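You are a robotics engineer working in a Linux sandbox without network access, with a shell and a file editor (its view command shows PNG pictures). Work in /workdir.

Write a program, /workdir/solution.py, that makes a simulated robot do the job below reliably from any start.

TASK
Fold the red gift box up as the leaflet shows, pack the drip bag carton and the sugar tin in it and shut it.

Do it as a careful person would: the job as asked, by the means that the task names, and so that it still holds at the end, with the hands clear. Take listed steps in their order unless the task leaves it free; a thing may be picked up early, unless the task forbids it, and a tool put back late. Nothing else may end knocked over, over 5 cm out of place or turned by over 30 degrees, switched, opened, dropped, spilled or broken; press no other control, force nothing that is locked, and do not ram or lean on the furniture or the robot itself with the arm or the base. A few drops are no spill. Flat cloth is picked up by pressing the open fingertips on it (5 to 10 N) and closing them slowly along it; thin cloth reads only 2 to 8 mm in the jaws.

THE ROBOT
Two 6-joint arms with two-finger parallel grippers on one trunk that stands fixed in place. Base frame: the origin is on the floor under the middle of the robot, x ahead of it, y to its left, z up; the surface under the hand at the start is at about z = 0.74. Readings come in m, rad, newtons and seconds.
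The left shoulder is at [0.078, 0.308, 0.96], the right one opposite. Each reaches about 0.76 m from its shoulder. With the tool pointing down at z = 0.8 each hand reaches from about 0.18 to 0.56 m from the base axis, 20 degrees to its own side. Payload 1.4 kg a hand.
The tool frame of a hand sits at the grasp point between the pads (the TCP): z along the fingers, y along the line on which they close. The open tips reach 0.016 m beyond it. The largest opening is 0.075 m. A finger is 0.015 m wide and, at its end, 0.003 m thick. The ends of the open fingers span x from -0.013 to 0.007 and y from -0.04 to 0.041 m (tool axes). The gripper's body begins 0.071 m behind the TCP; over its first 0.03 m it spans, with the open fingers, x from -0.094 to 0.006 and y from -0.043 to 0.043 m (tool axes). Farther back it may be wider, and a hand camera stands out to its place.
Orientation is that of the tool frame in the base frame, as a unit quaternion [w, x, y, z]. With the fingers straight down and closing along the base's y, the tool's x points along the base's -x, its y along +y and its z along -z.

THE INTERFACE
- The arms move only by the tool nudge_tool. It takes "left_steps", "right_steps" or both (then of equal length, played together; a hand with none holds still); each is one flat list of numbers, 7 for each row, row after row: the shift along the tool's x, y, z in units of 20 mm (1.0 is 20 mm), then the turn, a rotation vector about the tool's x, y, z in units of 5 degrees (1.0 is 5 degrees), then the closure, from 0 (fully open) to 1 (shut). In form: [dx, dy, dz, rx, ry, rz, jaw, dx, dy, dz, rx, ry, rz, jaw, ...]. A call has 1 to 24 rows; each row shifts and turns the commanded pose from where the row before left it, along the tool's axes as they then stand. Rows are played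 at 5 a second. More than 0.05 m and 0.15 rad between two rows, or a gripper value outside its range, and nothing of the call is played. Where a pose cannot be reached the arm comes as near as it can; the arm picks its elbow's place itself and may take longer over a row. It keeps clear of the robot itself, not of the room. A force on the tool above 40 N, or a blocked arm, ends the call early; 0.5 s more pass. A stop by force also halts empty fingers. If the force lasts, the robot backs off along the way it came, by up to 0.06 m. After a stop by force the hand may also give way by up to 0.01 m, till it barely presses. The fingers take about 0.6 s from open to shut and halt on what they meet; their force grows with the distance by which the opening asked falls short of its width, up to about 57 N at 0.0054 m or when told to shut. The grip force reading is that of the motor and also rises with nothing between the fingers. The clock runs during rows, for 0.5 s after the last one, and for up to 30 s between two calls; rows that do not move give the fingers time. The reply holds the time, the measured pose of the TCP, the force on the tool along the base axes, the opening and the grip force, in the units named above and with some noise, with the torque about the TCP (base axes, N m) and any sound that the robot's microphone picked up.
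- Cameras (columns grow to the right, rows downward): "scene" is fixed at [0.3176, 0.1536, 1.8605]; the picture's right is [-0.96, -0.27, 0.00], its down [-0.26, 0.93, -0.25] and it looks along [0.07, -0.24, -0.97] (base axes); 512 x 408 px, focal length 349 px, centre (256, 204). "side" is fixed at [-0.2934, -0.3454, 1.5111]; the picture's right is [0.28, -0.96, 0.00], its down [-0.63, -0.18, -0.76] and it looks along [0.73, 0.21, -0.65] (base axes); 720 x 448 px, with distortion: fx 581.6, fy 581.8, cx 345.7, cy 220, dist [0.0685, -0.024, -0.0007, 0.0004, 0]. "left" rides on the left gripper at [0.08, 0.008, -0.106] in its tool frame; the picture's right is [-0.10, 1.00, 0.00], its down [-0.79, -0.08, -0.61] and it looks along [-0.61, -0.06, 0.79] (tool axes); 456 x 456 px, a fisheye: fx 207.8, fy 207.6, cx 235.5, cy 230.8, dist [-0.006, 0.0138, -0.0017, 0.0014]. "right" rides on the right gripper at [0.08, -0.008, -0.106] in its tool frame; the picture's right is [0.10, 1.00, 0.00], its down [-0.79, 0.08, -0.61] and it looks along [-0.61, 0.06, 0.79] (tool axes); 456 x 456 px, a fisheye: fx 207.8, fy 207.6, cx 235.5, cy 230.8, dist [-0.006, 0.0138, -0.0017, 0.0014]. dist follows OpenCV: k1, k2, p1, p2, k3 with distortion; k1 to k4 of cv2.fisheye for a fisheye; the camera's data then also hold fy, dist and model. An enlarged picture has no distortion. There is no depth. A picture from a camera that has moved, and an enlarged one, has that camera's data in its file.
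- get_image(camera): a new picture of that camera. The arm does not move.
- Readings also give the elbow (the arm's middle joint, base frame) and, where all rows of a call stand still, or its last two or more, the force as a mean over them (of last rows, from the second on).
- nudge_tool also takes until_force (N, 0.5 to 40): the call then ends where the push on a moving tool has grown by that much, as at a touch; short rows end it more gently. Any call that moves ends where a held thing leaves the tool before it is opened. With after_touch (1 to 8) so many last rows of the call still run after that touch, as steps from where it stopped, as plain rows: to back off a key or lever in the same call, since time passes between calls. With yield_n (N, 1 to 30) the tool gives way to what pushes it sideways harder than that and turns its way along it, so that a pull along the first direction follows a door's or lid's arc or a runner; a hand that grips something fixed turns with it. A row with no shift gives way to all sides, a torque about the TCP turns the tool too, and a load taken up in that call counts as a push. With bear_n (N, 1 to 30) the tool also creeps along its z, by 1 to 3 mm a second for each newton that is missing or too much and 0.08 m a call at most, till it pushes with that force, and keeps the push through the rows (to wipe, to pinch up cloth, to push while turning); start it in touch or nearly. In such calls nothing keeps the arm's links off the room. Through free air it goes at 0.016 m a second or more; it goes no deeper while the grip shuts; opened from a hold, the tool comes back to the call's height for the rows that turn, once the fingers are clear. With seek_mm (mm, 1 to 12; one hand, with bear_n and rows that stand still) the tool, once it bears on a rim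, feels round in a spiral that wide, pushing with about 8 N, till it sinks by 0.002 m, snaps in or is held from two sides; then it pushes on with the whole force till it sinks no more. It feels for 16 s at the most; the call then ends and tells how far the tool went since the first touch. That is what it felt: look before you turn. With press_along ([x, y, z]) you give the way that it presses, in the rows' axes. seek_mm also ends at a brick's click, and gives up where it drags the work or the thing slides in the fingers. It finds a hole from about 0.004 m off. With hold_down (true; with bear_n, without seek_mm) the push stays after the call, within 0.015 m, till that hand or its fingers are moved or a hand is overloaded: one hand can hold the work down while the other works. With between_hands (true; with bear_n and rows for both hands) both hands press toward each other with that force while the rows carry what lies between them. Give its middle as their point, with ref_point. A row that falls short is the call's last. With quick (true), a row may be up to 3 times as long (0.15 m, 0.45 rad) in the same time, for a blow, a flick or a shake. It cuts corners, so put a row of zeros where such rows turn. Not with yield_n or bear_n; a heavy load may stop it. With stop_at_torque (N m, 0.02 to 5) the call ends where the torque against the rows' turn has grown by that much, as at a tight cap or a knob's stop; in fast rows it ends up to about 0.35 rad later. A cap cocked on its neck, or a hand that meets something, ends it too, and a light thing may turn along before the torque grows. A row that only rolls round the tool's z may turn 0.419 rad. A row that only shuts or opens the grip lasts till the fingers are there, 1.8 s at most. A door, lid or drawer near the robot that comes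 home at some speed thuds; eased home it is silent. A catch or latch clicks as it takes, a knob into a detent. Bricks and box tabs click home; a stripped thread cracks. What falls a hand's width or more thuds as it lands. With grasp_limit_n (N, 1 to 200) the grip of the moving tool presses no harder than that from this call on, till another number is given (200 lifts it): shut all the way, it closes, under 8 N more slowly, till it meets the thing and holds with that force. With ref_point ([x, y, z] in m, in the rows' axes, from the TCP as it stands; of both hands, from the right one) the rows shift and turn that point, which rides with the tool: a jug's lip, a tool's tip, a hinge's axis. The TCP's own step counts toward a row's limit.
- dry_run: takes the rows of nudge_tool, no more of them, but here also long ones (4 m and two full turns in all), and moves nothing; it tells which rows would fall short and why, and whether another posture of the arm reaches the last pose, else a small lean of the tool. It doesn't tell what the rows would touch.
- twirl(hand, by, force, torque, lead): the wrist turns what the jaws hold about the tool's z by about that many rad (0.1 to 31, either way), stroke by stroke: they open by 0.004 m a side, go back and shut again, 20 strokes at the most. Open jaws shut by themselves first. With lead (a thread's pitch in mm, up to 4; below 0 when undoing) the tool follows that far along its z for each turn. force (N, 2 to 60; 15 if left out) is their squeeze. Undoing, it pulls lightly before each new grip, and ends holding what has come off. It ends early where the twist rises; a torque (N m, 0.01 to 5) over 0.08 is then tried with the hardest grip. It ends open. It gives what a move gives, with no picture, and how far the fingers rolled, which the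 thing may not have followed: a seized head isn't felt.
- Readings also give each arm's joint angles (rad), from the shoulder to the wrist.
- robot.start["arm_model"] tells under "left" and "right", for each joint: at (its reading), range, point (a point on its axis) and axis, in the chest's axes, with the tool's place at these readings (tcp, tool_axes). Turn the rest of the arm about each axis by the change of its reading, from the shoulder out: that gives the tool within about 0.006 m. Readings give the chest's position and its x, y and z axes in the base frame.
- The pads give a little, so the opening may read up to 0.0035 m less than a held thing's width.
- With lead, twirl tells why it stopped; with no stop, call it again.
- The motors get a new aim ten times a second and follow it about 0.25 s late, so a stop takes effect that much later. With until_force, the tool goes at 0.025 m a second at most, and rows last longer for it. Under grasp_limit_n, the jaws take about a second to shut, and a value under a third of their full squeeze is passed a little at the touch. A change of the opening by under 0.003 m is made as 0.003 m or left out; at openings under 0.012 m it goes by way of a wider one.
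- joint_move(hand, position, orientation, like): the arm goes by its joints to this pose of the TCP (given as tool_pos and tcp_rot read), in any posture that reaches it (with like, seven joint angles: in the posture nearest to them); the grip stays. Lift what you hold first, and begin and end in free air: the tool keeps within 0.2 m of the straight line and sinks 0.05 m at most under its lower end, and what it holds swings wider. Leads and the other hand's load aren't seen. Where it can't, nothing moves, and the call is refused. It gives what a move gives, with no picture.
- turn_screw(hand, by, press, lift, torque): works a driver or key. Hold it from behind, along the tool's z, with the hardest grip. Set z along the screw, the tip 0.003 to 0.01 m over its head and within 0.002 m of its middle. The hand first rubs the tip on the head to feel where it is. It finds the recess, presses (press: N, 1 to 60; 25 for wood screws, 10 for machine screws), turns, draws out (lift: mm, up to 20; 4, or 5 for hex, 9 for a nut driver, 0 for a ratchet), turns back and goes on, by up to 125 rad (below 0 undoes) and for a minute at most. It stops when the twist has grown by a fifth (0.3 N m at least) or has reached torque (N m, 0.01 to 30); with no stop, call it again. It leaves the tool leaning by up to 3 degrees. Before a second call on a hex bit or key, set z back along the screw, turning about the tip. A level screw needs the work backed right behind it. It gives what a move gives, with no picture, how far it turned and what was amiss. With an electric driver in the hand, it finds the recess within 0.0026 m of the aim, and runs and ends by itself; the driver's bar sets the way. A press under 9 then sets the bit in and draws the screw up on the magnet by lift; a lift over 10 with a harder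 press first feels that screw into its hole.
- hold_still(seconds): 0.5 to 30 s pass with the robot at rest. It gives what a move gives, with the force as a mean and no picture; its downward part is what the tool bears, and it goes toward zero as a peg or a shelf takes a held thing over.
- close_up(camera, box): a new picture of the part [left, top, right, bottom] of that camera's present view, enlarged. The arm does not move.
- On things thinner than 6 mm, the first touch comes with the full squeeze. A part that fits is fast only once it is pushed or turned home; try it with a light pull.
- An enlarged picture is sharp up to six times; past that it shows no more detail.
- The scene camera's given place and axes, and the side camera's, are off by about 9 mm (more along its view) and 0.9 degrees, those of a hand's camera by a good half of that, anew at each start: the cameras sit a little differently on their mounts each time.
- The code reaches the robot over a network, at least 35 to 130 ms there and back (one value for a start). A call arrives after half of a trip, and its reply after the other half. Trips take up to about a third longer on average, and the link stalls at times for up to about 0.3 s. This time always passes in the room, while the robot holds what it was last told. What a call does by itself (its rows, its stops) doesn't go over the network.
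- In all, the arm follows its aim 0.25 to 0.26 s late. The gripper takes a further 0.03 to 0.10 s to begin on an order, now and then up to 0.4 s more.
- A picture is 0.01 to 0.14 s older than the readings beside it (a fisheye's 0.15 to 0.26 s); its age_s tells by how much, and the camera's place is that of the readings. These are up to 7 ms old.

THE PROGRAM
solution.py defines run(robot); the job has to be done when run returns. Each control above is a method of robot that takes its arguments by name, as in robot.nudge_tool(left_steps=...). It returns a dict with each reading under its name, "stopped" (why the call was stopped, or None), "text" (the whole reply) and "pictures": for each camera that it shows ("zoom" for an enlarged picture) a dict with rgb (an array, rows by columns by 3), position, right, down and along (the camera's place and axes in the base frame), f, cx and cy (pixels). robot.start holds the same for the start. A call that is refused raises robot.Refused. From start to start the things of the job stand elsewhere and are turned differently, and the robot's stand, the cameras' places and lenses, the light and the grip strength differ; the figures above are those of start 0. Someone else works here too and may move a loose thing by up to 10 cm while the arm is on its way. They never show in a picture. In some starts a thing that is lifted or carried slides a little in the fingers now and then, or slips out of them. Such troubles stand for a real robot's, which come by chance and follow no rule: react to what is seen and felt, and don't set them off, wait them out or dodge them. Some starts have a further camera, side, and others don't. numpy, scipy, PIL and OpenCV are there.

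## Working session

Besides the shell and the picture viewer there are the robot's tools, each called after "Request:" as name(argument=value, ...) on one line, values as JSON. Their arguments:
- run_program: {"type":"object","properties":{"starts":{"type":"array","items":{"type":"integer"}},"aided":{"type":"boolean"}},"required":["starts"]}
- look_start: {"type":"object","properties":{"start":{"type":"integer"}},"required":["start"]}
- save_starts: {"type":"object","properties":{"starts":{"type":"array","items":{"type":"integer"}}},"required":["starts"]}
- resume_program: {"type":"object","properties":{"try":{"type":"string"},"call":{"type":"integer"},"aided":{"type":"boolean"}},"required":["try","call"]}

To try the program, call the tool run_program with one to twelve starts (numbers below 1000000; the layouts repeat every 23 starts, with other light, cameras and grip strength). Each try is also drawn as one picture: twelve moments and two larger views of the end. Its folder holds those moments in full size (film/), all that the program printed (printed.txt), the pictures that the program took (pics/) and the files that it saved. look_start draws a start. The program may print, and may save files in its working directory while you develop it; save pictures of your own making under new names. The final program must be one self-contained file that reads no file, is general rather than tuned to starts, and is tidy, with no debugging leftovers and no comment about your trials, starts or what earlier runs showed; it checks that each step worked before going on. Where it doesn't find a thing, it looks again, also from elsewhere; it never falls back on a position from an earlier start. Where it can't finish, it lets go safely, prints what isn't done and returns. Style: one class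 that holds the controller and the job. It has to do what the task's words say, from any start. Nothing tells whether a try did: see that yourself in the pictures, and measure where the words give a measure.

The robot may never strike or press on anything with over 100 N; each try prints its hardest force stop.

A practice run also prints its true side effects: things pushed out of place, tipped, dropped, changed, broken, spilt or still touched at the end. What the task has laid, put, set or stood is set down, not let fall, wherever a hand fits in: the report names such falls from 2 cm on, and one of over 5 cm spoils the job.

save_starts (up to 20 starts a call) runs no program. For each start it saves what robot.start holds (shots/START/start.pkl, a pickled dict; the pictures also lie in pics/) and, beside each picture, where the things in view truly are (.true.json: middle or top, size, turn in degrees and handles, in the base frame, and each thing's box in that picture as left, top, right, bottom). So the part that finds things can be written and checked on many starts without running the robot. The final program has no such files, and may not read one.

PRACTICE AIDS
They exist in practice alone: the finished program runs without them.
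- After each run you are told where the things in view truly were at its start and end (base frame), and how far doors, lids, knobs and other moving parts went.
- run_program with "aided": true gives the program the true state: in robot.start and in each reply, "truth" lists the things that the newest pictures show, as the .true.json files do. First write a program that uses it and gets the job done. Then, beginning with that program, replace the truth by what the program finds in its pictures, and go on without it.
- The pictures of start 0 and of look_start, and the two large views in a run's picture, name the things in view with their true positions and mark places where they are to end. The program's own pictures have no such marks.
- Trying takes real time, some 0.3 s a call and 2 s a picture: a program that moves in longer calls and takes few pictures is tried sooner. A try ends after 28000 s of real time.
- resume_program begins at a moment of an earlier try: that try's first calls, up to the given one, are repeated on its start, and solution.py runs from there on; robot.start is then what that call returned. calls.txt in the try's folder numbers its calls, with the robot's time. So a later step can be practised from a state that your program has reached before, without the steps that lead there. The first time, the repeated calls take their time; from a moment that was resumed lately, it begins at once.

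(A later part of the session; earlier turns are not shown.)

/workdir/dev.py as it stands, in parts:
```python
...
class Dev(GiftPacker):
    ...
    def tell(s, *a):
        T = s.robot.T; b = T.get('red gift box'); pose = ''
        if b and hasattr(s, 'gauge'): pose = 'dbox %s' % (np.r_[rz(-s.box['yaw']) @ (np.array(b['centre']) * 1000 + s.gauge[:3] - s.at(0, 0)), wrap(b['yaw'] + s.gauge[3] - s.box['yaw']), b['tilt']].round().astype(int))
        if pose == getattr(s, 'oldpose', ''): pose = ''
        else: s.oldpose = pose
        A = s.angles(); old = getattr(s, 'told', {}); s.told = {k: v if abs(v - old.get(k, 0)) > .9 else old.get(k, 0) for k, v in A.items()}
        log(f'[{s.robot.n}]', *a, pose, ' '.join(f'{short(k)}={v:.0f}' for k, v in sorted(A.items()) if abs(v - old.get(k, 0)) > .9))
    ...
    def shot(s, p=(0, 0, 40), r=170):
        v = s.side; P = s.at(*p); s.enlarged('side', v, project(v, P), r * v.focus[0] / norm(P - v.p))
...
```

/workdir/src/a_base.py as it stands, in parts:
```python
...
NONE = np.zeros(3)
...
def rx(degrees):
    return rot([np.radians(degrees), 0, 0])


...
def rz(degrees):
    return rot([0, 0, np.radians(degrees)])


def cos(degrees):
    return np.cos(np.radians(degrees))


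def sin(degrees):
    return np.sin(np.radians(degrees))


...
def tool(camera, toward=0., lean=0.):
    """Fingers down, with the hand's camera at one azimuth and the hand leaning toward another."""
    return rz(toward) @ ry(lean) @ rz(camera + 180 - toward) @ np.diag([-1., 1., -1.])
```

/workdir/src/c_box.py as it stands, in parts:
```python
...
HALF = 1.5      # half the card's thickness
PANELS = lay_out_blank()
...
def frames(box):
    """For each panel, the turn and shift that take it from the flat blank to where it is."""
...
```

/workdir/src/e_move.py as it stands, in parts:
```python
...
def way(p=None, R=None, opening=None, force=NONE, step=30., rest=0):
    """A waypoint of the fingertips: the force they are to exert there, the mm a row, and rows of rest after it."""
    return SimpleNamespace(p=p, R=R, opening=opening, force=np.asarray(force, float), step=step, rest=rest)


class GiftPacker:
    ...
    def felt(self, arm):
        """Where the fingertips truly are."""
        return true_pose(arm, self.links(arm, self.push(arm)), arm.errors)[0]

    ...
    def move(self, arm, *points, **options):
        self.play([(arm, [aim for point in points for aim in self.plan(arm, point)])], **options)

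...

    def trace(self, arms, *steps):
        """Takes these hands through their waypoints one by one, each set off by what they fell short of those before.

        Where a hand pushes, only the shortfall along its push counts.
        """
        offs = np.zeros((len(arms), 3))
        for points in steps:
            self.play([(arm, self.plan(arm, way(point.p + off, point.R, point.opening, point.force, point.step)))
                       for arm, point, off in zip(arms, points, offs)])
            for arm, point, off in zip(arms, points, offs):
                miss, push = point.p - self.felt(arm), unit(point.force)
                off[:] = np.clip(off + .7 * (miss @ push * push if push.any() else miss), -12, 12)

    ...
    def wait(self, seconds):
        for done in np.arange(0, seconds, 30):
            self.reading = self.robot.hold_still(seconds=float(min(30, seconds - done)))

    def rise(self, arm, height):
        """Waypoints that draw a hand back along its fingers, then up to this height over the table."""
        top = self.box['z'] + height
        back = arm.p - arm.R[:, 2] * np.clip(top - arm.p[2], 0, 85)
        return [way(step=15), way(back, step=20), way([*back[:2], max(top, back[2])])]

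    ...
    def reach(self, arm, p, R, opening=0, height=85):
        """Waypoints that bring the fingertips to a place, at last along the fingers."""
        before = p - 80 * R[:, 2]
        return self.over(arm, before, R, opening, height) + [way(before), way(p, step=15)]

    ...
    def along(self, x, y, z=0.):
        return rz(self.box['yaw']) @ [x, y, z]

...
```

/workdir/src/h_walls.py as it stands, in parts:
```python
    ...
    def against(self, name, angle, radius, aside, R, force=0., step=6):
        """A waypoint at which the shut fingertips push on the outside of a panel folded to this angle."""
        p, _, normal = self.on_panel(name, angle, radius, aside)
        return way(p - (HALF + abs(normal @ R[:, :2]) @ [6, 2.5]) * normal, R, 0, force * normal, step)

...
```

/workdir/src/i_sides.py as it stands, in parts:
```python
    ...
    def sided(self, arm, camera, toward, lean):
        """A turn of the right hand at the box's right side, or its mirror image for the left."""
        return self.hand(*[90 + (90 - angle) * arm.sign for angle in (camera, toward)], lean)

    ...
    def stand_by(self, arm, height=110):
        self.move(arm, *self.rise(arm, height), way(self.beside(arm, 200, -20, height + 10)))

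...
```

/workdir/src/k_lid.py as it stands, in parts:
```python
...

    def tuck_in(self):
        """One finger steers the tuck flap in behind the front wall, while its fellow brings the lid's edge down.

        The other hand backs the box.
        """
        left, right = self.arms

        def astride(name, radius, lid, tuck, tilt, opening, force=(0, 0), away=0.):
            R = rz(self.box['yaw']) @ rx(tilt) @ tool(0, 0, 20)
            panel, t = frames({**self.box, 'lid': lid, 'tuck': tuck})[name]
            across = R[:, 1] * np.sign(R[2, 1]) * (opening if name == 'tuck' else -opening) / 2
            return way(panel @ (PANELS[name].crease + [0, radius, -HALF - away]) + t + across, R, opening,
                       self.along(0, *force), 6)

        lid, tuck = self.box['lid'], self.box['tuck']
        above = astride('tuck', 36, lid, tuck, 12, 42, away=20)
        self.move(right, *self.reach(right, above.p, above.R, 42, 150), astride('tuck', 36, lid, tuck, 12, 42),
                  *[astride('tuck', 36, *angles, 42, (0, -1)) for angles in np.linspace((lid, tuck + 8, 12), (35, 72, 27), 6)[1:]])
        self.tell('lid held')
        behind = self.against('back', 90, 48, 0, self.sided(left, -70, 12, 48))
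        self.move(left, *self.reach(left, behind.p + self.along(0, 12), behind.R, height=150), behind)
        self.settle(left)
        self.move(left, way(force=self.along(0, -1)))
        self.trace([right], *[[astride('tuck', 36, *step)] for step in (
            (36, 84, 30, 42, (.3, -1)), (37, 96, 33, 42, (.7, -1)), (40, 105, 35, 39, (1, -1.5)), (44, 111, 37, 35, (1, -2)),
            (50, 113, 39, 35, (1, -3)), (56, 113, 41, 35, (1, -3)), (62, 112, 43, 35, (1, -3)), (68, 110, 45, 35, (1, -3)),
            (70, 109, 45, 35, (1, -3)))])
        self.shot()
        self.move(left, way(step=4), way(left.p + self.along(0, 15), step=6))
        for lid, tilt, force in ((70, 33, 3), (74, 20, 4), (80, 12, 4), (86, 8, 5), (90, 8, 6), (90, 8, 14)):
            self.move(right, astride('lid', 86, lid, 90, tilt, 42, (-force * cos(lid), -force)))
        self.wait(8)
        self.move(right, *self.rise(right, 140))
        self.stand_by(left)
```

```bash
cd /workdir && cat src/h_walls.py src/i_sides.py src/j_pack.py; cat mk chk.py off.py mont.py t.py
```

```text
    # ------------------------------------------------------------ ways to fold a panel

    def on_panel(self, name, angle, radius, aside=0.):
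        """A point in a panel folded to this angle, the way from its crease to that point, and the way it folds."""
        panel = PANELS[name]
        R, t = frames({**self.box, name: angle})[name]
        return R @ (panel.crease + radius * panel.out + aside * abs(cross(panel.out, UP))) + t, R @ panel.out, R[:, 2]

    def against(self, name, angle, radius, aside, R, force=0., step=6):
        """A waypoint at which the shut fingertips push on the outside of a panel folded to this angle."""
        p, _, normal = self.on_panel(name, angle, radius, aside)
        return way(p - (HALF + abs(normal @ R[:, :2]) @ [6, 2.5]) * normal, R, 0, force * normal, step)

    def hold_down(self, arm, p, R, force, height=90):
        self.move(arm, *self.over(arm, p, R, 0, height), way(p + 12 * UP, step=15), way(p, step=5),
                  way(force=self.along(*force), step=12))

    def lift_edge(self, arm, name, length, aside, camera, angle, push):
        """Sets a flat run of panels aslant: one finger's pad presses on its cut edge and rolls up with it."""
        out = self.on_panel(name, 0, length)[1]

        def at_edge(a, off=NONE, push=0., lift=0., step=5.):
            edge, radial, normal = self.on_panel(name, a, length, aside)
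            R = tool(self.box['yaw'] + camera, azimuth(out), max(12 - a, -10))
            finger = R[:, 1] * np.sign(R[:, 1] @ out) * 17
            return way(edge - HALF * normal - finger + off, R, 34, lift * normal - push * radial, step)

        landing = at_edge(0, 8 * out)
        self.move(arm, *self.over(arm, landing.p, landing.R, 34, 90), at_edge(0, 8 * out + 12 * UP, step=20))
        self.move(arm, landing, way(rest=2), at_edge(0, 8 * out, 0, -3), at_edge(0, NONE, 2, -2.5, 3),
                  at_edge(0, NONE, max(push, 7), -2.5))
        self.move(arm, at_edge(0, NONE, push, -1))
        give = (arm.p - self.felt(arm)) @ out
        for a in np.arange(4, angle + 1, 4):
            self.move(arm, at_edge(a, NONE, push, .5, 2.5))
            if (arm.p - self.felt(arm)) @ self.on_panel(name, a, 0)[1] > give + 5:
                break
        self.wait(10)
        self.move(arm, at_edge(a, NONE, 3, 0, 10), at_edge(a, 30 * out, step=15))

    def overfold(self, arm, name, radius, aside, turn, start, goal, force, dwell):
        """Pushes a panel round to well past its place, holds it there for its crease to set, and lets it back."""
        def touching(a, push=0., step=6):
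            return self.against(name, a, radius, aside, turn(a), push, step)

        self.move(arm, *[touching(a, force * share) for a, share in zip(np.linspace(start, goal - 25, 9), np.linspace(.2, 1, 9))])
        for _ in range(12):
            normal = self.on_panel(name, goal - 10, 0)[2]
            short = np.degrees((touching(goal).p - self.felt(arm)) @ normal / radius)
            if short < 2 or force > 23:
                break
            force = max(force, self.push(arm) @ normal + .5)
            self.move(arm, touching(goal - max(0, short - 25), force, 4))
        self.tell('overfolded', int(short), int(force))
        self.wait(dwell)
        self.move(arm, *[touching(goal - back, min(force, 5) * share, 8)
                         for back, share in ((10, .7), (25, .4), (40, .2), (55, 0), (70, 0), (85, 0))])

    # ------------------------------------------------------------ front and back wall

    def pinch(self, arm):
        """Shuts the fingers slowly on a panel."""
        self.move(arm, *[way(opening=opening) for opening in np.linspace(arm.opening, 0, 8)], way(rest=3))
        if self.gap(arm) > 4.5:
            raise Setback('the fingers did not shut on one panel')

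    def raise_front(self, fore, hind):
        """Rocks the blank on its creased back so that the front wall lifts, takes that and bends it over."""
        camera = 90 + 90 * hind.sign

        def gripped(tilt, angle, opening, back=0., step=10):
            crease = np.array([-20. * hind.sign, 54 - 108 * cos(tilt), 108 * sin(tilt)])
            p = crease + (26 + back) * np.array([0, -cos(angle), sin(angle)])
            R = rz(self.box['yaw']) @ rx(90 - angle) @ tool(camera, camera, 28)
            return way(self.at(*p), R, opening, step=step)

        before = gripped(17, 22, 60, 75, 20)
        self.move(fore, *self.over(fore, before.p, before.R, 60, 90), before)
        self.hold_down(hind, self.at(0, 150, HALF), self.hand(camera, 90, 20), (0, 0, -5))
        self.tell('rocked')
        self.move(fore, gripped(17, 22, 60))
        self.park(hind)
        self.pinch(fore)
        self.tell('gripped', self.gap(fore), self.reading[fore.name+'_grip_force'])
        self.move(fore, *[gripped(0, angle, 0) for angle in np.linspace(45, 125, 7)])
        self.wait(4)
        self.move(fore, *[gripped(0, angle, 0) for angle in (105, 85, 72)], way(opening=30, rest=4),
                  gripped(0, 72, 30, 60))

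    def push_front_over(self, fore, hind, goal):
        camera, aside = 90 + 90 * hind.sign, -22 * hind.sign

        def turn(a):
            return self.hand(camera, -90, np.interp(a, [60, 130], [48, 25]))

        self.move(fore, *self.reach(fore, self.against('front', 40, 48, aside, turn(0)).p, turn(0)))
        self.hold_down(hind, self.at(aside, 36, HALF), self.hand(camera, 90, 30), (0, 0, -18))
        self.overfold(fore, 'front', 48, aside, turn, 50, goal, 4, 8)

    def draw_back_up(self, hind):
        """Takes the tuck flap and draws the back wall upright by it. It springs back to about half of that."""
        camera = 90 + 90 * hind.sign

        def gripped(opening=0, pull=0., away=0., step=12, **angles):
            box = {**self.box, **angles}
            R, t = frames(box)['tuck']
            turn = rz(box['yaw']) @ rx(max(box['back'] + box['lid'] + box['tuck'], 28) - 90) @ tool(camera, camera, 25)
            return way(R @ [0, 236, 0] + t - away * turn[:, 2], turn, opening, pull * (R[:, 1] + R[:, 2] / 2), step)

        height = gripped().p[2] - self.box['z']
        back = self.box['back'] + max(0, 30 - height) / 3.1
        before = gripped(60, away=70, step=20, back=back)
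        self.move(hind, *self.over(hind, before.p, before.R, 60, 130), before,
                  way(gripped(back=back).p + self.along(0, 62), step=10), gripped(60, step=8, back=back))
        self.pinch(hind)
        self.tell('gripped', self.gap(hind))
        self.move(hind, *[gripped(pull=3, back=a, lid=10, tuck=-3) for a in np.linspace(22, 92, 6)])
        self.tell('up')
        self.wait(15)
        self.move(hind, *[gripped(back=a, lid=9, tuck=0) for a in (75, 60, 45)], way(opening=30, rest=4),
                  gripped(30, away=70, back=45, lid=9, tuck=0))

    def push_back_over(self, hind, goal):
        def turn(a):
            return self.hand(90 + 90 * hind.sign, 90, np.interp(a, [60, 130], [63, 42]))

        self.move(hind, way(self.at(0, 290, 90), turn(0), 0), way(self.at(0, 250, 36), step=20),
                  way(self.at(0, 130, 30), step=15))
        self.overfold(hind, 'back', 53, 0, turn, 40, goal, 4, 8)
        self.move(hind, way(self.at(0, 240, 50), step=15))

    def turn_box(self, arm, goal):
        """Slides the box to a new pose by its front wall."""
        def gripped(share, opening=0, away=0., step=12):
            box = {**self.box, **{key: self.box[key] + share * wrap(goal[key] - self.box[key], period)
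                                  for key, period in (('x', 4000), ('y', 4000), ('yaw', 360))}}
            R = rz(box['yaw']) @ tool(90 + 90 * arm.sign, 90 + 90 * arm.sign, 35)
            return way(self.at(-25 * arm.sign, -55, 26, box) - away * R[:, 2], R, opening, step=step)

        above = gripped(0, 50, 70, 20)
        self.move(arm, way([300, 150 * arm.sign, self.box['z'] + 250], above.R, 50),
                  way([*gripped(0, away=130).p[:2], self.box['z'] + 240]), above, gripped(0, 50))
        self.pinch(arm)
        self.tell('gripped')
        self.move(arm, *map(gripped, np.linspace(0, 1, 7)[1:]))
        self.tell('turned')
        self.move(arm, way(opening=30, rest=4), gripped(1, 30, 80))
        self.box.update(goal)

    # ------------------------------------------------------------ ears and side walls

    def sided(self, arm, camera, toward, lean):
        """A turn of the right hand at the box's right side, or its mirror image for the left."""
        return self.hand(*[90 + (90 - angle) * arm.sign for angle in (camera, toward)], lean)

    def beside(self, arm, x, y, z):
        """A point of the box frame, with x toward this arm's side."""
        return self.at(-arm.sign * x, y, z)

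    def stand_by(self, arm, height=110):
        self.move(arm, *self.rise(arm, height), way(self.beside(arm, 200, -20, height + 10)))

    def hold_floor(self, arm, force=(0, 0, -15)):
        self.hold_down(arm, self.beside(arm, 35, 8, HALF + 3), self.sided(arm, -15, -30, 37), force, 100)

    def ear_turn(self, arm, wall, angle=0):
        if wall == 'front':
            return self.sided(arm, -158, 3, 32)
        return self.sided(arm, *[np.interp(angle, [0, 80], ends) for ends in ((-100, -158), (-5, -48), (63, 42))])

    def fold_ear(self, arm, wall, goal):
        sign = 1 if wall == 'back' else -1
        self.move(arm, *self.reach(arm, self.beside(arm, 115, 112 * sign, 18), self.ear_turn(arm, wall)),
                  way(self.beside(arm, 119, 65 * sign, 16), step=12))
        self.overfold(arm, f'{arm.name} {wall} ear', 36, 69 * sign, lambda a: self.ear_turn(arm, wall, a), -5, goal, 1.5, 5)

    def nudge_wall(self, arm, wall):
        """Pushes the front or back wall in as far as its ears let it."""
        sign = 1 if wall == 'back' else -1
        outside = self.beside(arm, 80, 80 * sign, 25)
        self.move(arm, *self.reach(arm, outside, self.ear_turn(arm, wall)),
                  way(outside + self.along(0, -19 * sign), force=self.along(0, -3 * sign), step=5, rest=2), way(outside, step=3))

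    def across_side(self, arm, x, z, lean, opening, force=(0, 0), step=7):
        """A waypoint that puts the inner finger's tip at a place in the side wall's cross section."""
        R = rz(self.box['yaw']) @ ry(-arm.sign * lean) @ tool(-90, -90, 28)
        p = self.beside(arm, x + opening / 2 * cos(lean), -8, z - opening / 2 * sin(lean))
        return way(p, R, opening, self.along(-arm.sign * force[0], 0, force[1]), step)

    def under_side(self, arm, *angles, inset=0):
        radii = np.interp(angles, [10, 20, 35, 50], [108, 103, 99, 97]) - inset
        return [self.across_side(arm, 96 + r * cos(a), r * sin(a), 38, max(0, a - 35), (-sin(a), cos(a)))
                for a, r in zip(angles, radii)]

    def raise_side(self, arm):
        """Scoops a slanting side up. It springs back half way."""
        above = self.across_side(arm, 235, 20, 38, 0, step=20)
        self.move(arm, *self.over(arm, above.p, above.R, 0, 70), above)
        self.move(arm, self.across_side(arm, 235, 6, 38, 0, step=12), self.across_side(arm, 208, 6, 38, 0, step=5),
                  *self.under_side(arm, 10, 20, 35, 50, 65, 80, 92, 100, 80, 60, 45))

    def roll_side(self, arm):
        """Rolls a side's inner wall over the ears and squeezes its tabs into their slots."""
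        def rolled(a, radius, push, draw=0):
            x, z = 93 + radius * cos(a) + 2 * sin(a), 59 + radius * sin(a) - 2 * cos(a)
            lean = np.interp(a, [180, 220, 245], [38, 24, 8])
            return self.across_side(arm, x, z, lean, max((99 - x) / cos(lean), 50 * (a < 180)),
                                    ((draw * cos(a) - push * sin(a)) * (a < 180), push * cos(a) + draw * sin(a)), 5)

        self.move(arm, *self.under_side(arm, 35), *self.under_side(arm, 35, 50, 65, 80, 92, inset=13))
        self.move(arm, *[rolled(a, 25, np.interp(a, [105, 220], [2, 6])) for a in np.linspace(105, 220, 9)])
        self.wait(8)
        self.tell('top')
        self.move(arm, *[rolled(a, radius, 4, 2) for a, radius in ((225, 32), (235, 36), (245, 36))])

    def latch_side(self, arm):
        """Squeezes a side's two walls together and presses their ridge, so that the tabs click into their slots."""
        self.move(self.other(arm), way(force=-4 * UP, step=10))
        for _ in range(3):
            self.move(arm, self.across_side(arm, 66, 11, 0, 31, (0, -3), 4), way(rest=2))
            self.tell('low')
            self.move(arm, *[self.across_side(arm, min(96 - opening, 90), 11, 0, opening, step=4) for opening in (22, 14, 0)],
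                      way(rest=5))
            self.tell('squeezed', self.gap(arm))
            if self.gap(arm) < 11:
                break
        off = dot(self.felt(arm) - arm.p, self.along(1, 0)) * self.along(1, 0)
        self.move(arm, way(arm.p + off, opening=14, rest=3), way(opening=30, rest=3), way(arm.p + off + 64 * UP, step=12))
        ridge = self.across_side(arm, 87.5, 61, 0, 0).p + off
        self.move(arm, way(ridge + 12 * UP, opening=0, rest=3))
        self.settle(arm)
        self.move(arm, way(arm.p - 9 * UP, step=4))
        self.move(arm, way(force=-17 * UP, step=6))
        self.move(arm, way(step=10), way(arm.p + 30 * UP, step=10))

    # ------------------------------------------------------------ the carton and the tin

    def margin(self, arm, p, R):
        """How many degrees the joints keep from their limits at a pose; below zero if it is out of reach."""
        q, miss = solve(arm, p, R)
        q = q - arm.errors[:6]
        return np.degrees(np.minimum(q - arm.low, arm.high - q).min()) - 2 - miss

    def choose_grip(self, arm, places, leans):
        """For each place and turn of a thing, the turn of a hand that holds it across; and the joints' margin."""
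        def best_turn(p, yaw, lean):
            turns = [tool(camera, camera, lean) for camera in (yaw, yaw + 180)]
            margins = [min(self.margin(arm, p + height * UP, R) for height in (0, 70)) for R in turns]
            return turns[np.argmax(margins)], max(margins)

        options = [list(zip(*[best_turn(*place, lean) for place in places])) for lean in leans]
        turns, margins = options[np.argmax([min(15, *margins) - abs(lean) / 5 for (_, margins), lean in zip(options, leans)])]
        return turns, min(margins)

    def take(self, arm, thing, R):
        p = np.array([*thing.p[:2], self.box['z'] + 5])
        self.move(arm, *self.over(arm, p, R, WIDE, 70), way(p + 25 * UP))
        self.move(arm, way(p, step=6))
        self.settle(arm)
        self.move(arm, way(opening=62), way(opening=0, rest=8), grasp_limit_n=thing.squeeze)
        self.tell('taken', self.gap(arm), self.reading[arm.name + '_grip_force'])
        self.move(arm, way(arm.p + 16 * UP, step=6))

    def set_down(self, arm, p):
        self.move(arm, way(p + 12 * UP, step=12), way(p, force=-2 * UP, step=4), way(rest=2), way(opening=64, rest=4))
        self.move(arm, way(step=10), way(arm.p + 85 * UP, step=12), grasp_limit_n=200)

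    def pack(self, arm, thing, level):
        goal = self.at(0, 2, HALF + 6.5 + level)
        (first, last), margin = self.choose_grip(arm, [(thing.p, thing.yaw), (goal, self.box['yaw'])], range(-10, 36, 5))
        self.take(arm, thing, first)
        self.move(arm, way(self.beside(arm, 260, -5, 22), last, step=20), way(self.beside(arm, 170, -5, 84), step=15),
                  way(self.at(0, 0, 84), step=15))
        self.set_down(arm, goal)
#!/bin/bash
# ./mk -> final solution; ./mk - <<E (dev main) -> dev solution
cd /workdir
if [ -z "$1" ]; then cat src/*.py > solution.py; else cat src/*.py dev.py > solution.py; cat "$1" >> solution.py; fi
python -m py_compile solution.py
from off import *
import body
from scipy.spatial import cKDTree
def log(*a): pass
class Fake(GiftPacker):
    def reset(s): s.worst={}; s.n=0
    def wait(s,t): pass
    def shot(s,*a): pass
    def play(s,*a,**k): pass
    def joints(s,arm): return arm.order-arm.lag-levers(arm,arm.q)@arm.force/STIFFNESS
    def felt(s,arm): return arm.p
    def gap(s,arm): return max(arm.opening,2.2)
    def pts(s,arm):
        q=arm.q-arm.errors[:6]; p,R=true_pose(arm,q,arm.errors); p0,_,P,A=chain(arm,arm.q); P=P+p-p0
        X,N=body.hand_pts(round(arm.opening/10)*10,arm.sign); X=[(X-TIP)@R.T+p]; N=[N]
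        for n,v in body.arm_parts(P/1000,A).items():
            a,b=v[:10],v[10:]; c=np.vstack([a+(b-a)*t for t in np.linspace(0,1,12)]); X.append(c); N.append([n]*len(c))
        return np.vstack(X),np.concatenate(N)
    def note(s,k,v,info=''):
        if v<s.worst.get(k,(1e9,))[0]: s.worst[k]=(round(v),info)
    def order(s,arm):
        r=super().order(arm); p,R=true_pose(arm,arm.q-arm.errors[:6],arm.errors); s.n+=1
        at=(rz(-s.box['yaw'])@(arm.p-s.at(0,0))).round().astype(int).tolist(); w=arm.name[0]
        m=np.degrees(norm(rotvec(R@arm.R.T)))+norm(p-arm.p)
        if m>2: s.note(w+' IK',-m,f'{at} q{arm.q.round(1).tolist()}')
        if norm(arm.p-getattr(arm,'last',0))<8: return r
        arm.last=arm.p; X,N=me=s.pts(arm)
        d,n=body.plate_dist(X,N)
        if d<25: s.note(w+' plate',d,f'{n}{at}')
        d,a,b=body.pair_dist(me,s.pts(s.other(arm)))
        if d<25: s.note(w+' hands',d,f'{a}/{b}{at}')
        z=np.where(np.char.startswith(N,'f0'),99,X[:,2]-s.box['z']); i=z.argmin()
        if z[i]<8: s.note(w+' table',z[i],f'{N[i]}{at}')
        for name,(Rp,t) in frames(s.box).items():
            if name not in s.watch: continue
            Y=(X-t)@Rp; near=np.nonzero(abs(Y[:,2])<4)[0]
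            if len(near):
                dd=[-cv2.pointPolygonTest(PANELS[name].outline,tuple(Y[i,:2]),True) for i in near]; i=int(np.argmin(dd))
                if dd[i]<2: s.note(f'{w} hits {name}',dd[i],f'{N[near[i]]}{at}')
        return r
    def tell(s,*a):
        if s.worst: print(a[0],'|','; '.join(f'{k} {v[0]} {v[1]}' for k,v in s.worst.items()))
        s.reset()
def fake(state):
    s=load(state); s.__class__=Fake; s.reset(); s.watch=[]
    for a in s.arms:
        if len(a.aim)==2: a.aim=a.sent=(*a.aim,a.opening)
    return s
LID=['lid','tuck','left wing','right wing']
def panel_pts(box,names):
    out={}
    for n in names:
        o=PANELS[n].outline; x,y=np.meshgrid(np.arange(o[:,0].min(),o[:,0].max(),4),np.arange(o[:,1].min(),o[:,1].max(),4))
        g=np.array([[a,b,0] for a,b in zip(x.ravel(),y.ravel()) if cv2.pointPolygonTest(o,(float(a),float(b)),False)>=0]+list(RIMS[n][0])); R,t=frames(box)[n]; out[n]=g@R.T+t
    return cKDTree(np.vstack(list(out.values())))
def pose(s,arm,p,R,opening=0):
    arm.q,m=solve(arm,p,R); arm.p,arm.R,arm.opening=p,R,opening
    lim=np.minimum(arm.q-arm.errors[:6]-arm.low,arm.high-arm.q+arm.errors[:6])[[0,3,4,5]].min()
    return (np.degrees(lim) if m<2 else -m)
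def gaps(s,arm,tree,skip=0):
    X,N=me=s.pts(arm); far=norm(X-arm.p)>skip
    return round(tree.query(X[far])[0].min()), round((X[norm(X-arm.p)>25,2]-s.box['z']).min()), round(body.pair_dist(me,s.pts(s.other(arm)))[0]), round(body.plate_dist(X,N)[0])
# offline helper: from off import * ; s=load('018/side')
import pickle,glob,sys
exec(''.join(open(f).read() for f in sorted(glob.glob('/workdir/src/*.py'))))
np.set_printoptions(suppress=True, linewidth=220, precision=1)
def load(state):
    run,name=state.split('/'); d,n,T=pickle.load(open(glob.glob(f'/workdir/runs/{run}*/{name}.pkl')[0],'rb'))
    s=GiftPacker.__new__(GiftPacker); s.__dict__.update(d); s.T=T; return s
import sys,glob
from PIL import Image
# mont.py run cols width [pattern] [from] [to]
run=sys.argv[1]; cols=int(sys.argv[2]); w=int(sys.argv[3]); pat=sys.argv[4] if len(sys.argv)>4 else 'pics/*zoom.png'
d=sorted(glob.glob('runs/*'))[-1] if run=='-' else glob.glob(f'runs/{run}*')[0]
fs=sorted(glob.glob(f'{d}/{pat}'))
if len(sys.argv)>5: fs=eval('fs['+sys.argv[5]+']') if ':' in sys.argv[5] else [fs[int(i)] for i in sys.argv[5].split(',')]
ims=[Image.open(f).convert('RGB') for f in fs]; ims=[i.resize((w,int(i.height*w/i.width)),Image.LANCZOS) for i in ims]
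h=max(i.height for i in ims)
W=Image.new('RGB',(w*cols,h*((len(ims)+cols-1)//cols)))
from PIL import ImageDraw
for i,im in enumerate(ims):
    ImageDraw.Draw(im).text((3,3),fs[i].split('/')[-1],fill=(0,255,0)); W.paste(im,((i%cols)*w,(i//cols)*h))
W.save('m0.png'); print(d,len(fs))
from chk import *
s=fake('056/packed'); s.watch=[]; s.relocate=lambda:0
s.fold_flaps(); s.tell('flaps'); s.box.update(lid=-5,tuck=58,x=s.box['x']+12); s.box['left wing']=s.box['right wing']=92
s.stand_by(s.right); s.stand_by(s.left,200)
s.tuck_in(); s.tell("tuck"); s.box["lid"]=66; s.tell("shut"); print(s.box['x'])
```

```bash
cd /workdir && ./L 064 | tail -28 | cut -c1-170; echo; ./L 065 | tail -30 | cut -c1-170
```

```text
[356] tuck 
[358] l [-125 10 200] e[1 -2 1] F[0 0 0] o30 dbox [0 1 0 -1 0] back=89 lid=-1 tuck=56
[359] SAVED flaps t=1100 real 212 dbox [0 0 0 0 0] 
[363] r [0 -22 146] e[-1 0 2] F[-1 1 -2] o41 back=91 lid=36 tuck=68
[363] lid held 
[366] l [0 62 48] e[1 -1 -2] F[0 0 0] o0 tuck=69
[367] l [0 62 48] e[1 -1 -2] F[0 0 0] o0 
[368] l [-1 63 50] e[2 0 2] F[0 0 0] o0 
[369] l [-2 62 47] e[-1 1 -1] F[0 0 0] o0 
[370] l [-2 62 47] e[-1 -1 -3] F[0 -1 1] o0 
[371] r [0 -21 138] e[-3 -1 2] F[-1 2 -3] o41 tuck=80
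[372] r [0 -18 130] e[-1 -1 4] F[-1 3 -3] o41 lid=37 tuck=94
[373] r [0 -18 120] e[-2 0 5] F[-1 4 -4] o38 lid=39 tuck=109
[374] r [0 -19 111] e[-2 0 5] F[-1 4 -5] o35 tuck=116
[375] r [0 -22 102] e[-4 4 10] F[-1 3 -4] o32 lid=42 tuck=121
 STOPPED 376 stopped in row 2 (right hand): the held thing left the tool; the commanded pose is now the measured one
[379] r [0 -26 92] e[-4 8 13] F[0 2 -4] o30 dbox [0 1 0 0 0] lid=47 tuck=126
[380] r [0 -30 82] e[-4 9 15] F[-1 3 -5] o27 lid=54 tuck=130
[381] r [0 -34 71] e[-4 7 13] F[-2 4 -6] o27 lid=64 tuck=127
 STOPPED 383 stopped in row 7 (right hand): the held thing left the tool; the commanded pose is now the measured one
[386] l [-2 77 47] e[-2 -1 -3] F[0 0 0] o0 r [10 -51 94] e[-5 1 7] F[-1 2 -3] o26 dbox [9 -11 0 0 0] lid=58 tuck=97
[387] l [-200 -20 120] e[0 2 0] F[0 0 0] o0 dbox [9 -10 0 0 0] tuck=96
Traceback (most recent call last):
 File "solution.py", line 1251, in run
 File "solution.py", line 1260, in main
 File "solution.py", line 1255, in need
<run_path>.Trouble: lid=58.4


[358] l [-125 11 200] e[1 -2 0] F[-1 -1 0] o30 dbox [0 1 0 -1 0] back=89 lid=-1 tuck=56
[359] SAVED flaps t=1101 real 245 dbox [0 0 0 0 0] 
[363] r [0 -21 146] e[-1 1 2] F[-1 1 -2] o41 back=91 lid=36 tuck=66
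[363] lid held 
[366] l [0 62 48] e[0 0 -1] F[0 0 0] o0 
[367] l [0 62 48] e[0 0 -1] F[0 0 0] o0 
[368] l [0 62 49] e[-1 0 -1] F[0 0 0] o0 
[369] l [1 62 49] e[0 0 1] F[0 0 0] o0 
[370] l [1 62 49] e[2 -1 2] F[0 -1 0] o0 tuck=67
[371] r [0 -20 138] e[-1 -1 2] F[-1 1 -2] o41 tuck=79
[372] r [0 -17 130] e[-1 -1 5] F[-1 3 -4] o41 lid=38 tuck=92
[373] r [0 -16 119] e[-2 -6 0] F[-1 4 -4] o38 dbox [0 2 0 0 0] lid=45 tuck=102
[374] r [0 -19 111] e[-2 -10 -6] F[0 3 -3] o35 dbox [0 3 0 0 0] lid=52 tuck=103
[375] r [0 -24 104] e[-1 -10 -8] F[0 3 -4] o35 lid=57 tuck=99
[376] r [0 -28 98] e[0 -9 -10] F[1 2 -2] o35 lid=63 tuck=96
[377] r [0 -32 91] e[0 -9 -11] F[1 1 -2] o35 lid=68 tuck=92
[378] r [0 -35 82] e[1 -8 -11] F[1 2 -2] o35 lid=74 tuck=86
[379] r [0 -36 79] e[2 -8 -11] F[1 1 -2] o35 lid=76 tuck=84
[381] l [1 77 49] e[0 2 0] F[0 0 0] o0 dbox [0 7 0 1 0] lid=77 tuck=75
[382] r [0 -43 79] e[2 -10 -8] F[0 0 -2] o43 dbox [0 8 0 1 0] tuck=58
[383] r [0 -47 78] e[5 -11 -11] F[0 -1 -1] o43 lid=82
[384] r [0 -50 72] e[5 -9 -8] F[0 0 -2] o43 lid=85 tuck=54
[385] r [0 -52 64] e[5 -8 -2] F[-1 1 -6] o43 tuck=47
[386] r [0 -52 58] e[5 -7 3] F[-2 2 -9] o43 front=91 lid=87 tuck=39
[387] r [0 -52 58] e[4 -8 2] F[-1 1 -17] o43 tuck=36
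[389] r [28 -63 140] e[0 0 1] F[0 0 0] o43 lid=54 tuck=46
[390] l [-200 -20 120] e[-2 -1 0] F[0 0 0] o0 
[391] l [-450 -123 252] e[0 0 2] F[0 0 -2] o75 
[393] r [450 -156 252] e[1 0 1] F[0 0 0] o74 
[394] end 
```

```bash
cd /workdir && python - <<'E'
import re
p='src/k_lid.py'; t=open(p).read()
i=t.index('    def tuck_in(self):')
t=t[:i]+'''    def tuck_in(self):
        """One finger steers the tuck flap in behind the front wall, while its fellow brings the lid down.

        The other hand backs the box.
        """
        left, right = self.arms

        def touching(name, radius, lid, tuck, tilt, opening, force=(0, 0), away=0.):
            R = rz(self.box['yaw']) @ rx(tilt) @ tool(0, 0, 20)
            panel, t = frames({**self.box, 'back': 91, 'lid': lid, 'tuck': tuck})[name]
            across = R[:, 1] * np.sign(R[2, 1]) * (opening if name == 'tuck' else -opening) / 2
            return way(panel @ (PANELS[name].crease + [0, radius, -HALF - away]) + t + across, R, opening,
                       self.along(0, *force), 6)

        def astride(lid, *rest):
            normal = self.along(0, -cos(lid + 1), -sin(lid + 1))
            near, far = [(touching('tuck', radius, lid, *rest).p - touching('lid', 0, lid, *rest).p) @ normal for radius in (0, 1)]
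            return touching('tuck', min(36, near / (near - far)), lid, *rest)

        lid, tuck = self.box['lid'] + self.box['back'] - 91, self.box['tuck']
        above = touching('tuck', 36, lid, tuck, 12, 42, away=20)
        self.move(right, *self.reach(right, above.p, above.R, 42, 150), touching('tuck', 36, lid, tuck, 12, 42),
                  *[touching('tuck', 36, *angles, 42, (0, -1)) for angles in np.linspace((lid, tuck + 8, 12), (35, 72, 27), 6)[1:]])
        self.tell('lid held')
        behind = self.against('back', 90, 48, 0, self.sided(left, -70, 12, 48))
        self.move(left, *self.reach(left, behind.p + self.along(0, 12), behind.R, height=150), behind)
        self.settle(left)
        self.move(left, way(force=self.along(0, -1)))
        self.trace(right, *[astride(*step) for step in (
            (36, 84, 30, 41, (1, -1.5)), (37, 96, 32, 40, (2, -2.5)), (40, 106, 34, 38, (2.5, -3)), (45, 113, 36, 35, (3, -3.5)),
            (51, 117, 38, 34, (3, -4)), (57, 118, 38, 34, (3, -4)), (63, 117, 38, 34, (3, -4)), (68, 114, 38, 34, (2.5, -4)),
            (70, 108, 38, 36, (1.5, -4)))])
        self.shot()
        self.move(left, way(step=4), way(left.p + self.along(0, 15), step=6))
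        for lid, tilt, force in ((70, 30, 4), (74, 18, 4), (80, 10, 4), (86, 6, 5), (89, 5, 6), (89, 5, 14)):
            self.move(right, touching('lid', 80, lid, 90, tilt, 44, (-force * cos(lid), -force)))
        self.wait(8)
        self.move(right, *self.rise(right, 140))
        self.stand_by(left)
'''
open(p,'w').write(t)
p='src/e_move.py'; t=open(p).read()
i=t.index('    def trace('); j=t.index('    def wait(')
t=t[:i]+'''    def trace(self, arm, *points):
        """Takes a hand through waypoints one by one, each set off by what it fell short of those before."""
        off = NONE
        for point in points:
            self.move(arm, way(point.p + off, point.R, point.opening, point.force, point.step))
            off = np.clip(off + .7 * (point.p - self.felt(arm)), -12, 12)

    def settle(self, arm):
        self.trace(arm, *[way(arm.p, step=3)] * 3)

'''+t[j:]
open(p,'w').write(t)
E
grep -n "trace(" src/*.py; ./mk - < main.tmp && python t.py | cut -c1-250
```

```text
src/e_move.py:177:    def trace(self, arm, *points):
src/e_move.py:185:        self.trace(arm, *[way(arm.p, step=3)] * 3)
src/k_lid.py:83:        self.trace(right, *[astride(*step) for step in (
414.33424885715436
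```

Request:
resume_program(try="056_start1", call=322, aided=true)

```text
start 1: the program ran to its end; ended at 1186 s after 72 calls; force stops 0; side effects: none; picture: runs/066_start1/film.png
truly, at the start (base frame, m): red gift box middle [0.446, -0.007, 0.747], turned -59.0 degrees; drip bag carton middle [0.507, 0.315, 0.754], turned -146.0 degrees; red gift box inside top [0.45, -0.005, 0.748], turned -59.0 degrees; sugar tin middle [0.461, -0.354, 0.754], turned -160.0 degrees; red gift box left inner wall middle [0.348, 0.154, 0.747], turned to 0.0 degrees (shut 90.0, open 0.0); red gift box left wall top middle [0.365, 0.127, 0.747], turned to 0.0 degrees (shut 90.0, open 0.0)
truly, at the end (base frame, m): red gift box middle [0.411, 0.004, 0.747], turned -86.0 degrees; drip bag carton middle [0.411, 0.002, 0.757], turned 94.0 degrees; red gift box inside top [0.415, 0.004, 0.748], turned -86.0 degrees; sugar tin middle [0.411, 0.001, 0.775], turned -86.0 degrees; red gift box left wall top middle [0.404, 0.094, 0.805], turned to 92.9 degrees (shut 90.0, open 0.0); red gift box right wall top middle [0.417, -0.086, 0.806], turned to 88.7 degrees (shut 90.0, open 0.0); red gift box left outer wall middle [0.404, 0.097, 0.776], turned to 89.5 degrees (shut 90.0, open 0.0)
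truly, parts that move: red gift box left inner wall turns from 90 (shut) to 0 (open) degrees: 0 at the start, 0 to 86.4 on the way, 86.4 at the end; red gift box left wall top turns from 90 (shut) to 0 (open) degrees: 0 at the start, 0 to 92.9 on the way, 92.9 at the end; red gift box left lid wing turns from 90 (shut) to 0 (open) degrees: 1.2 at the start, 1.1 to 162.9 on the way, 95.5 at the end; red gift box right wall top turns from 90 (shut) to 0 (open) degrees: 88.6 at the start, 88.6 to 88.7 on the way, 88.7 at the end; red gift box left outer wall turns from 90 (shut) to 0 (open) degrees: 89.5 at the start, 89.5 to 90.4 on the way, 89.5 at the end; red gift box front wall turns from 90 (shut) to 0 (open) degrees: 89.4 at the start, 89.2 to 89.5 on the way, 89.3 at the end; red gift box lid turns from 90 (shut) to 0 (open) degrees: -36.9 at the start, -36.9 to 91.5 on the way, 91.5 at the end; red gift box tuck flap turns from 90 (shut) to 0 (open) degrees: -1.2 at the start, -1.2 to 117 on the way, 88.1 at the end
```

```bash
cd /workdir && ./L 066 | tail -28 | cut -c1-150; python mont.py - 3 400
```

```text
[363] r [0 -25 144] e[-1 1 0] F[0 0 -1] o41 back=91 lid=38 tuck=68
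[363] lid held 
[366] l [0 62 48] e[2 -1 -1] F[0 0 0] o0 
[367] l [0 62 48] e[0 0 -2] F[0 0 0] o0 
[368] l [0 62 49] e[0 -1 -2] F[0 0 0] o0 
[369] l [0 62 50] e[1 0 0] F[0 0 0] o0 
[370] l [0 62 50] e[1 -2 1] F[0 -1 0] o0 tuck=69
[371] r [0 -24 136] e[-1 0 2] F[0 2 -3] o41 tuck=79
[372] r [1 -22 126] e[-2 -1 -1] F[0 2 -2] o41 lid=42 tuck=95
[373] r [1 -20 120] e[0 -4 -6] F[0 3 -2] o38 dbox [1 2 0 1 0] lid=47 tuck=102
[374] r [1 -19 114] e[1 -7 -7] F[0 4 -4] o36 dbox [2 3 0 1 0] lid=49 tuck=106
[375] r [-1 -19 106] e[3 -6 -9] F[0 3 -4] o34 lid=53 tuck=115
[376] r [-2 -20 99] e[3 -4 -6] F[0 3 -4] o34 lid=56
[377] r [-3 -24 90] e[5 -1 -4] F[-1 3 -4] o35 lid=60 tuck=117
[378] r [-4 -29 82] e[6 -1 -6] F[-1 2 -3] o35 lid=70 tuck=111
[379] r [-5 -32 80] e[7 1 -7] F[0 0 -2] o35 lid=72 tuck=109
[381] l [0 77 50] e[-2 2 -1] F[1 1 0] o0 
[382] r [0 -41 75] e[4 -9 -10] F[0 -1 -2] o45 dbox [4 -5 0 1 0] lid=79 tuck=99
[383] r [0 -45 74] e[5 -8 -12] F[1 -2 0] o45 lid=83 tuck=96
[384] r [0 -47 69] e[5 -6 -8] F[0 -1 -2] o45 lid=86 tuck=93
[385] r [0 -49 62] e[5 -4 -6] F[0 0 -3] o44 lid=91 tuck=88
[386] r [0 -49 59] e[4 -5 -3] F[0 0 -6] o44 
[387] r [0 -49 59] e[4 -4 -4] F[0 0 -13] o44 
[389] r [28 -56 140] e[0 -1 -1] F[0 0 0] o44 dbox [4 -4 0 1 0] 
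[390] l [-200 -20 120] e[2 0 0] F[-1 0 1] o0 
[391] l [-451 -116 252] e[-1 -1 2] F[0 0 -1] o75 
[393] r [448 -164 252] e[1 0 1] F[0 0 -1] o74 
[394] end 
runs/066_start1 4
```

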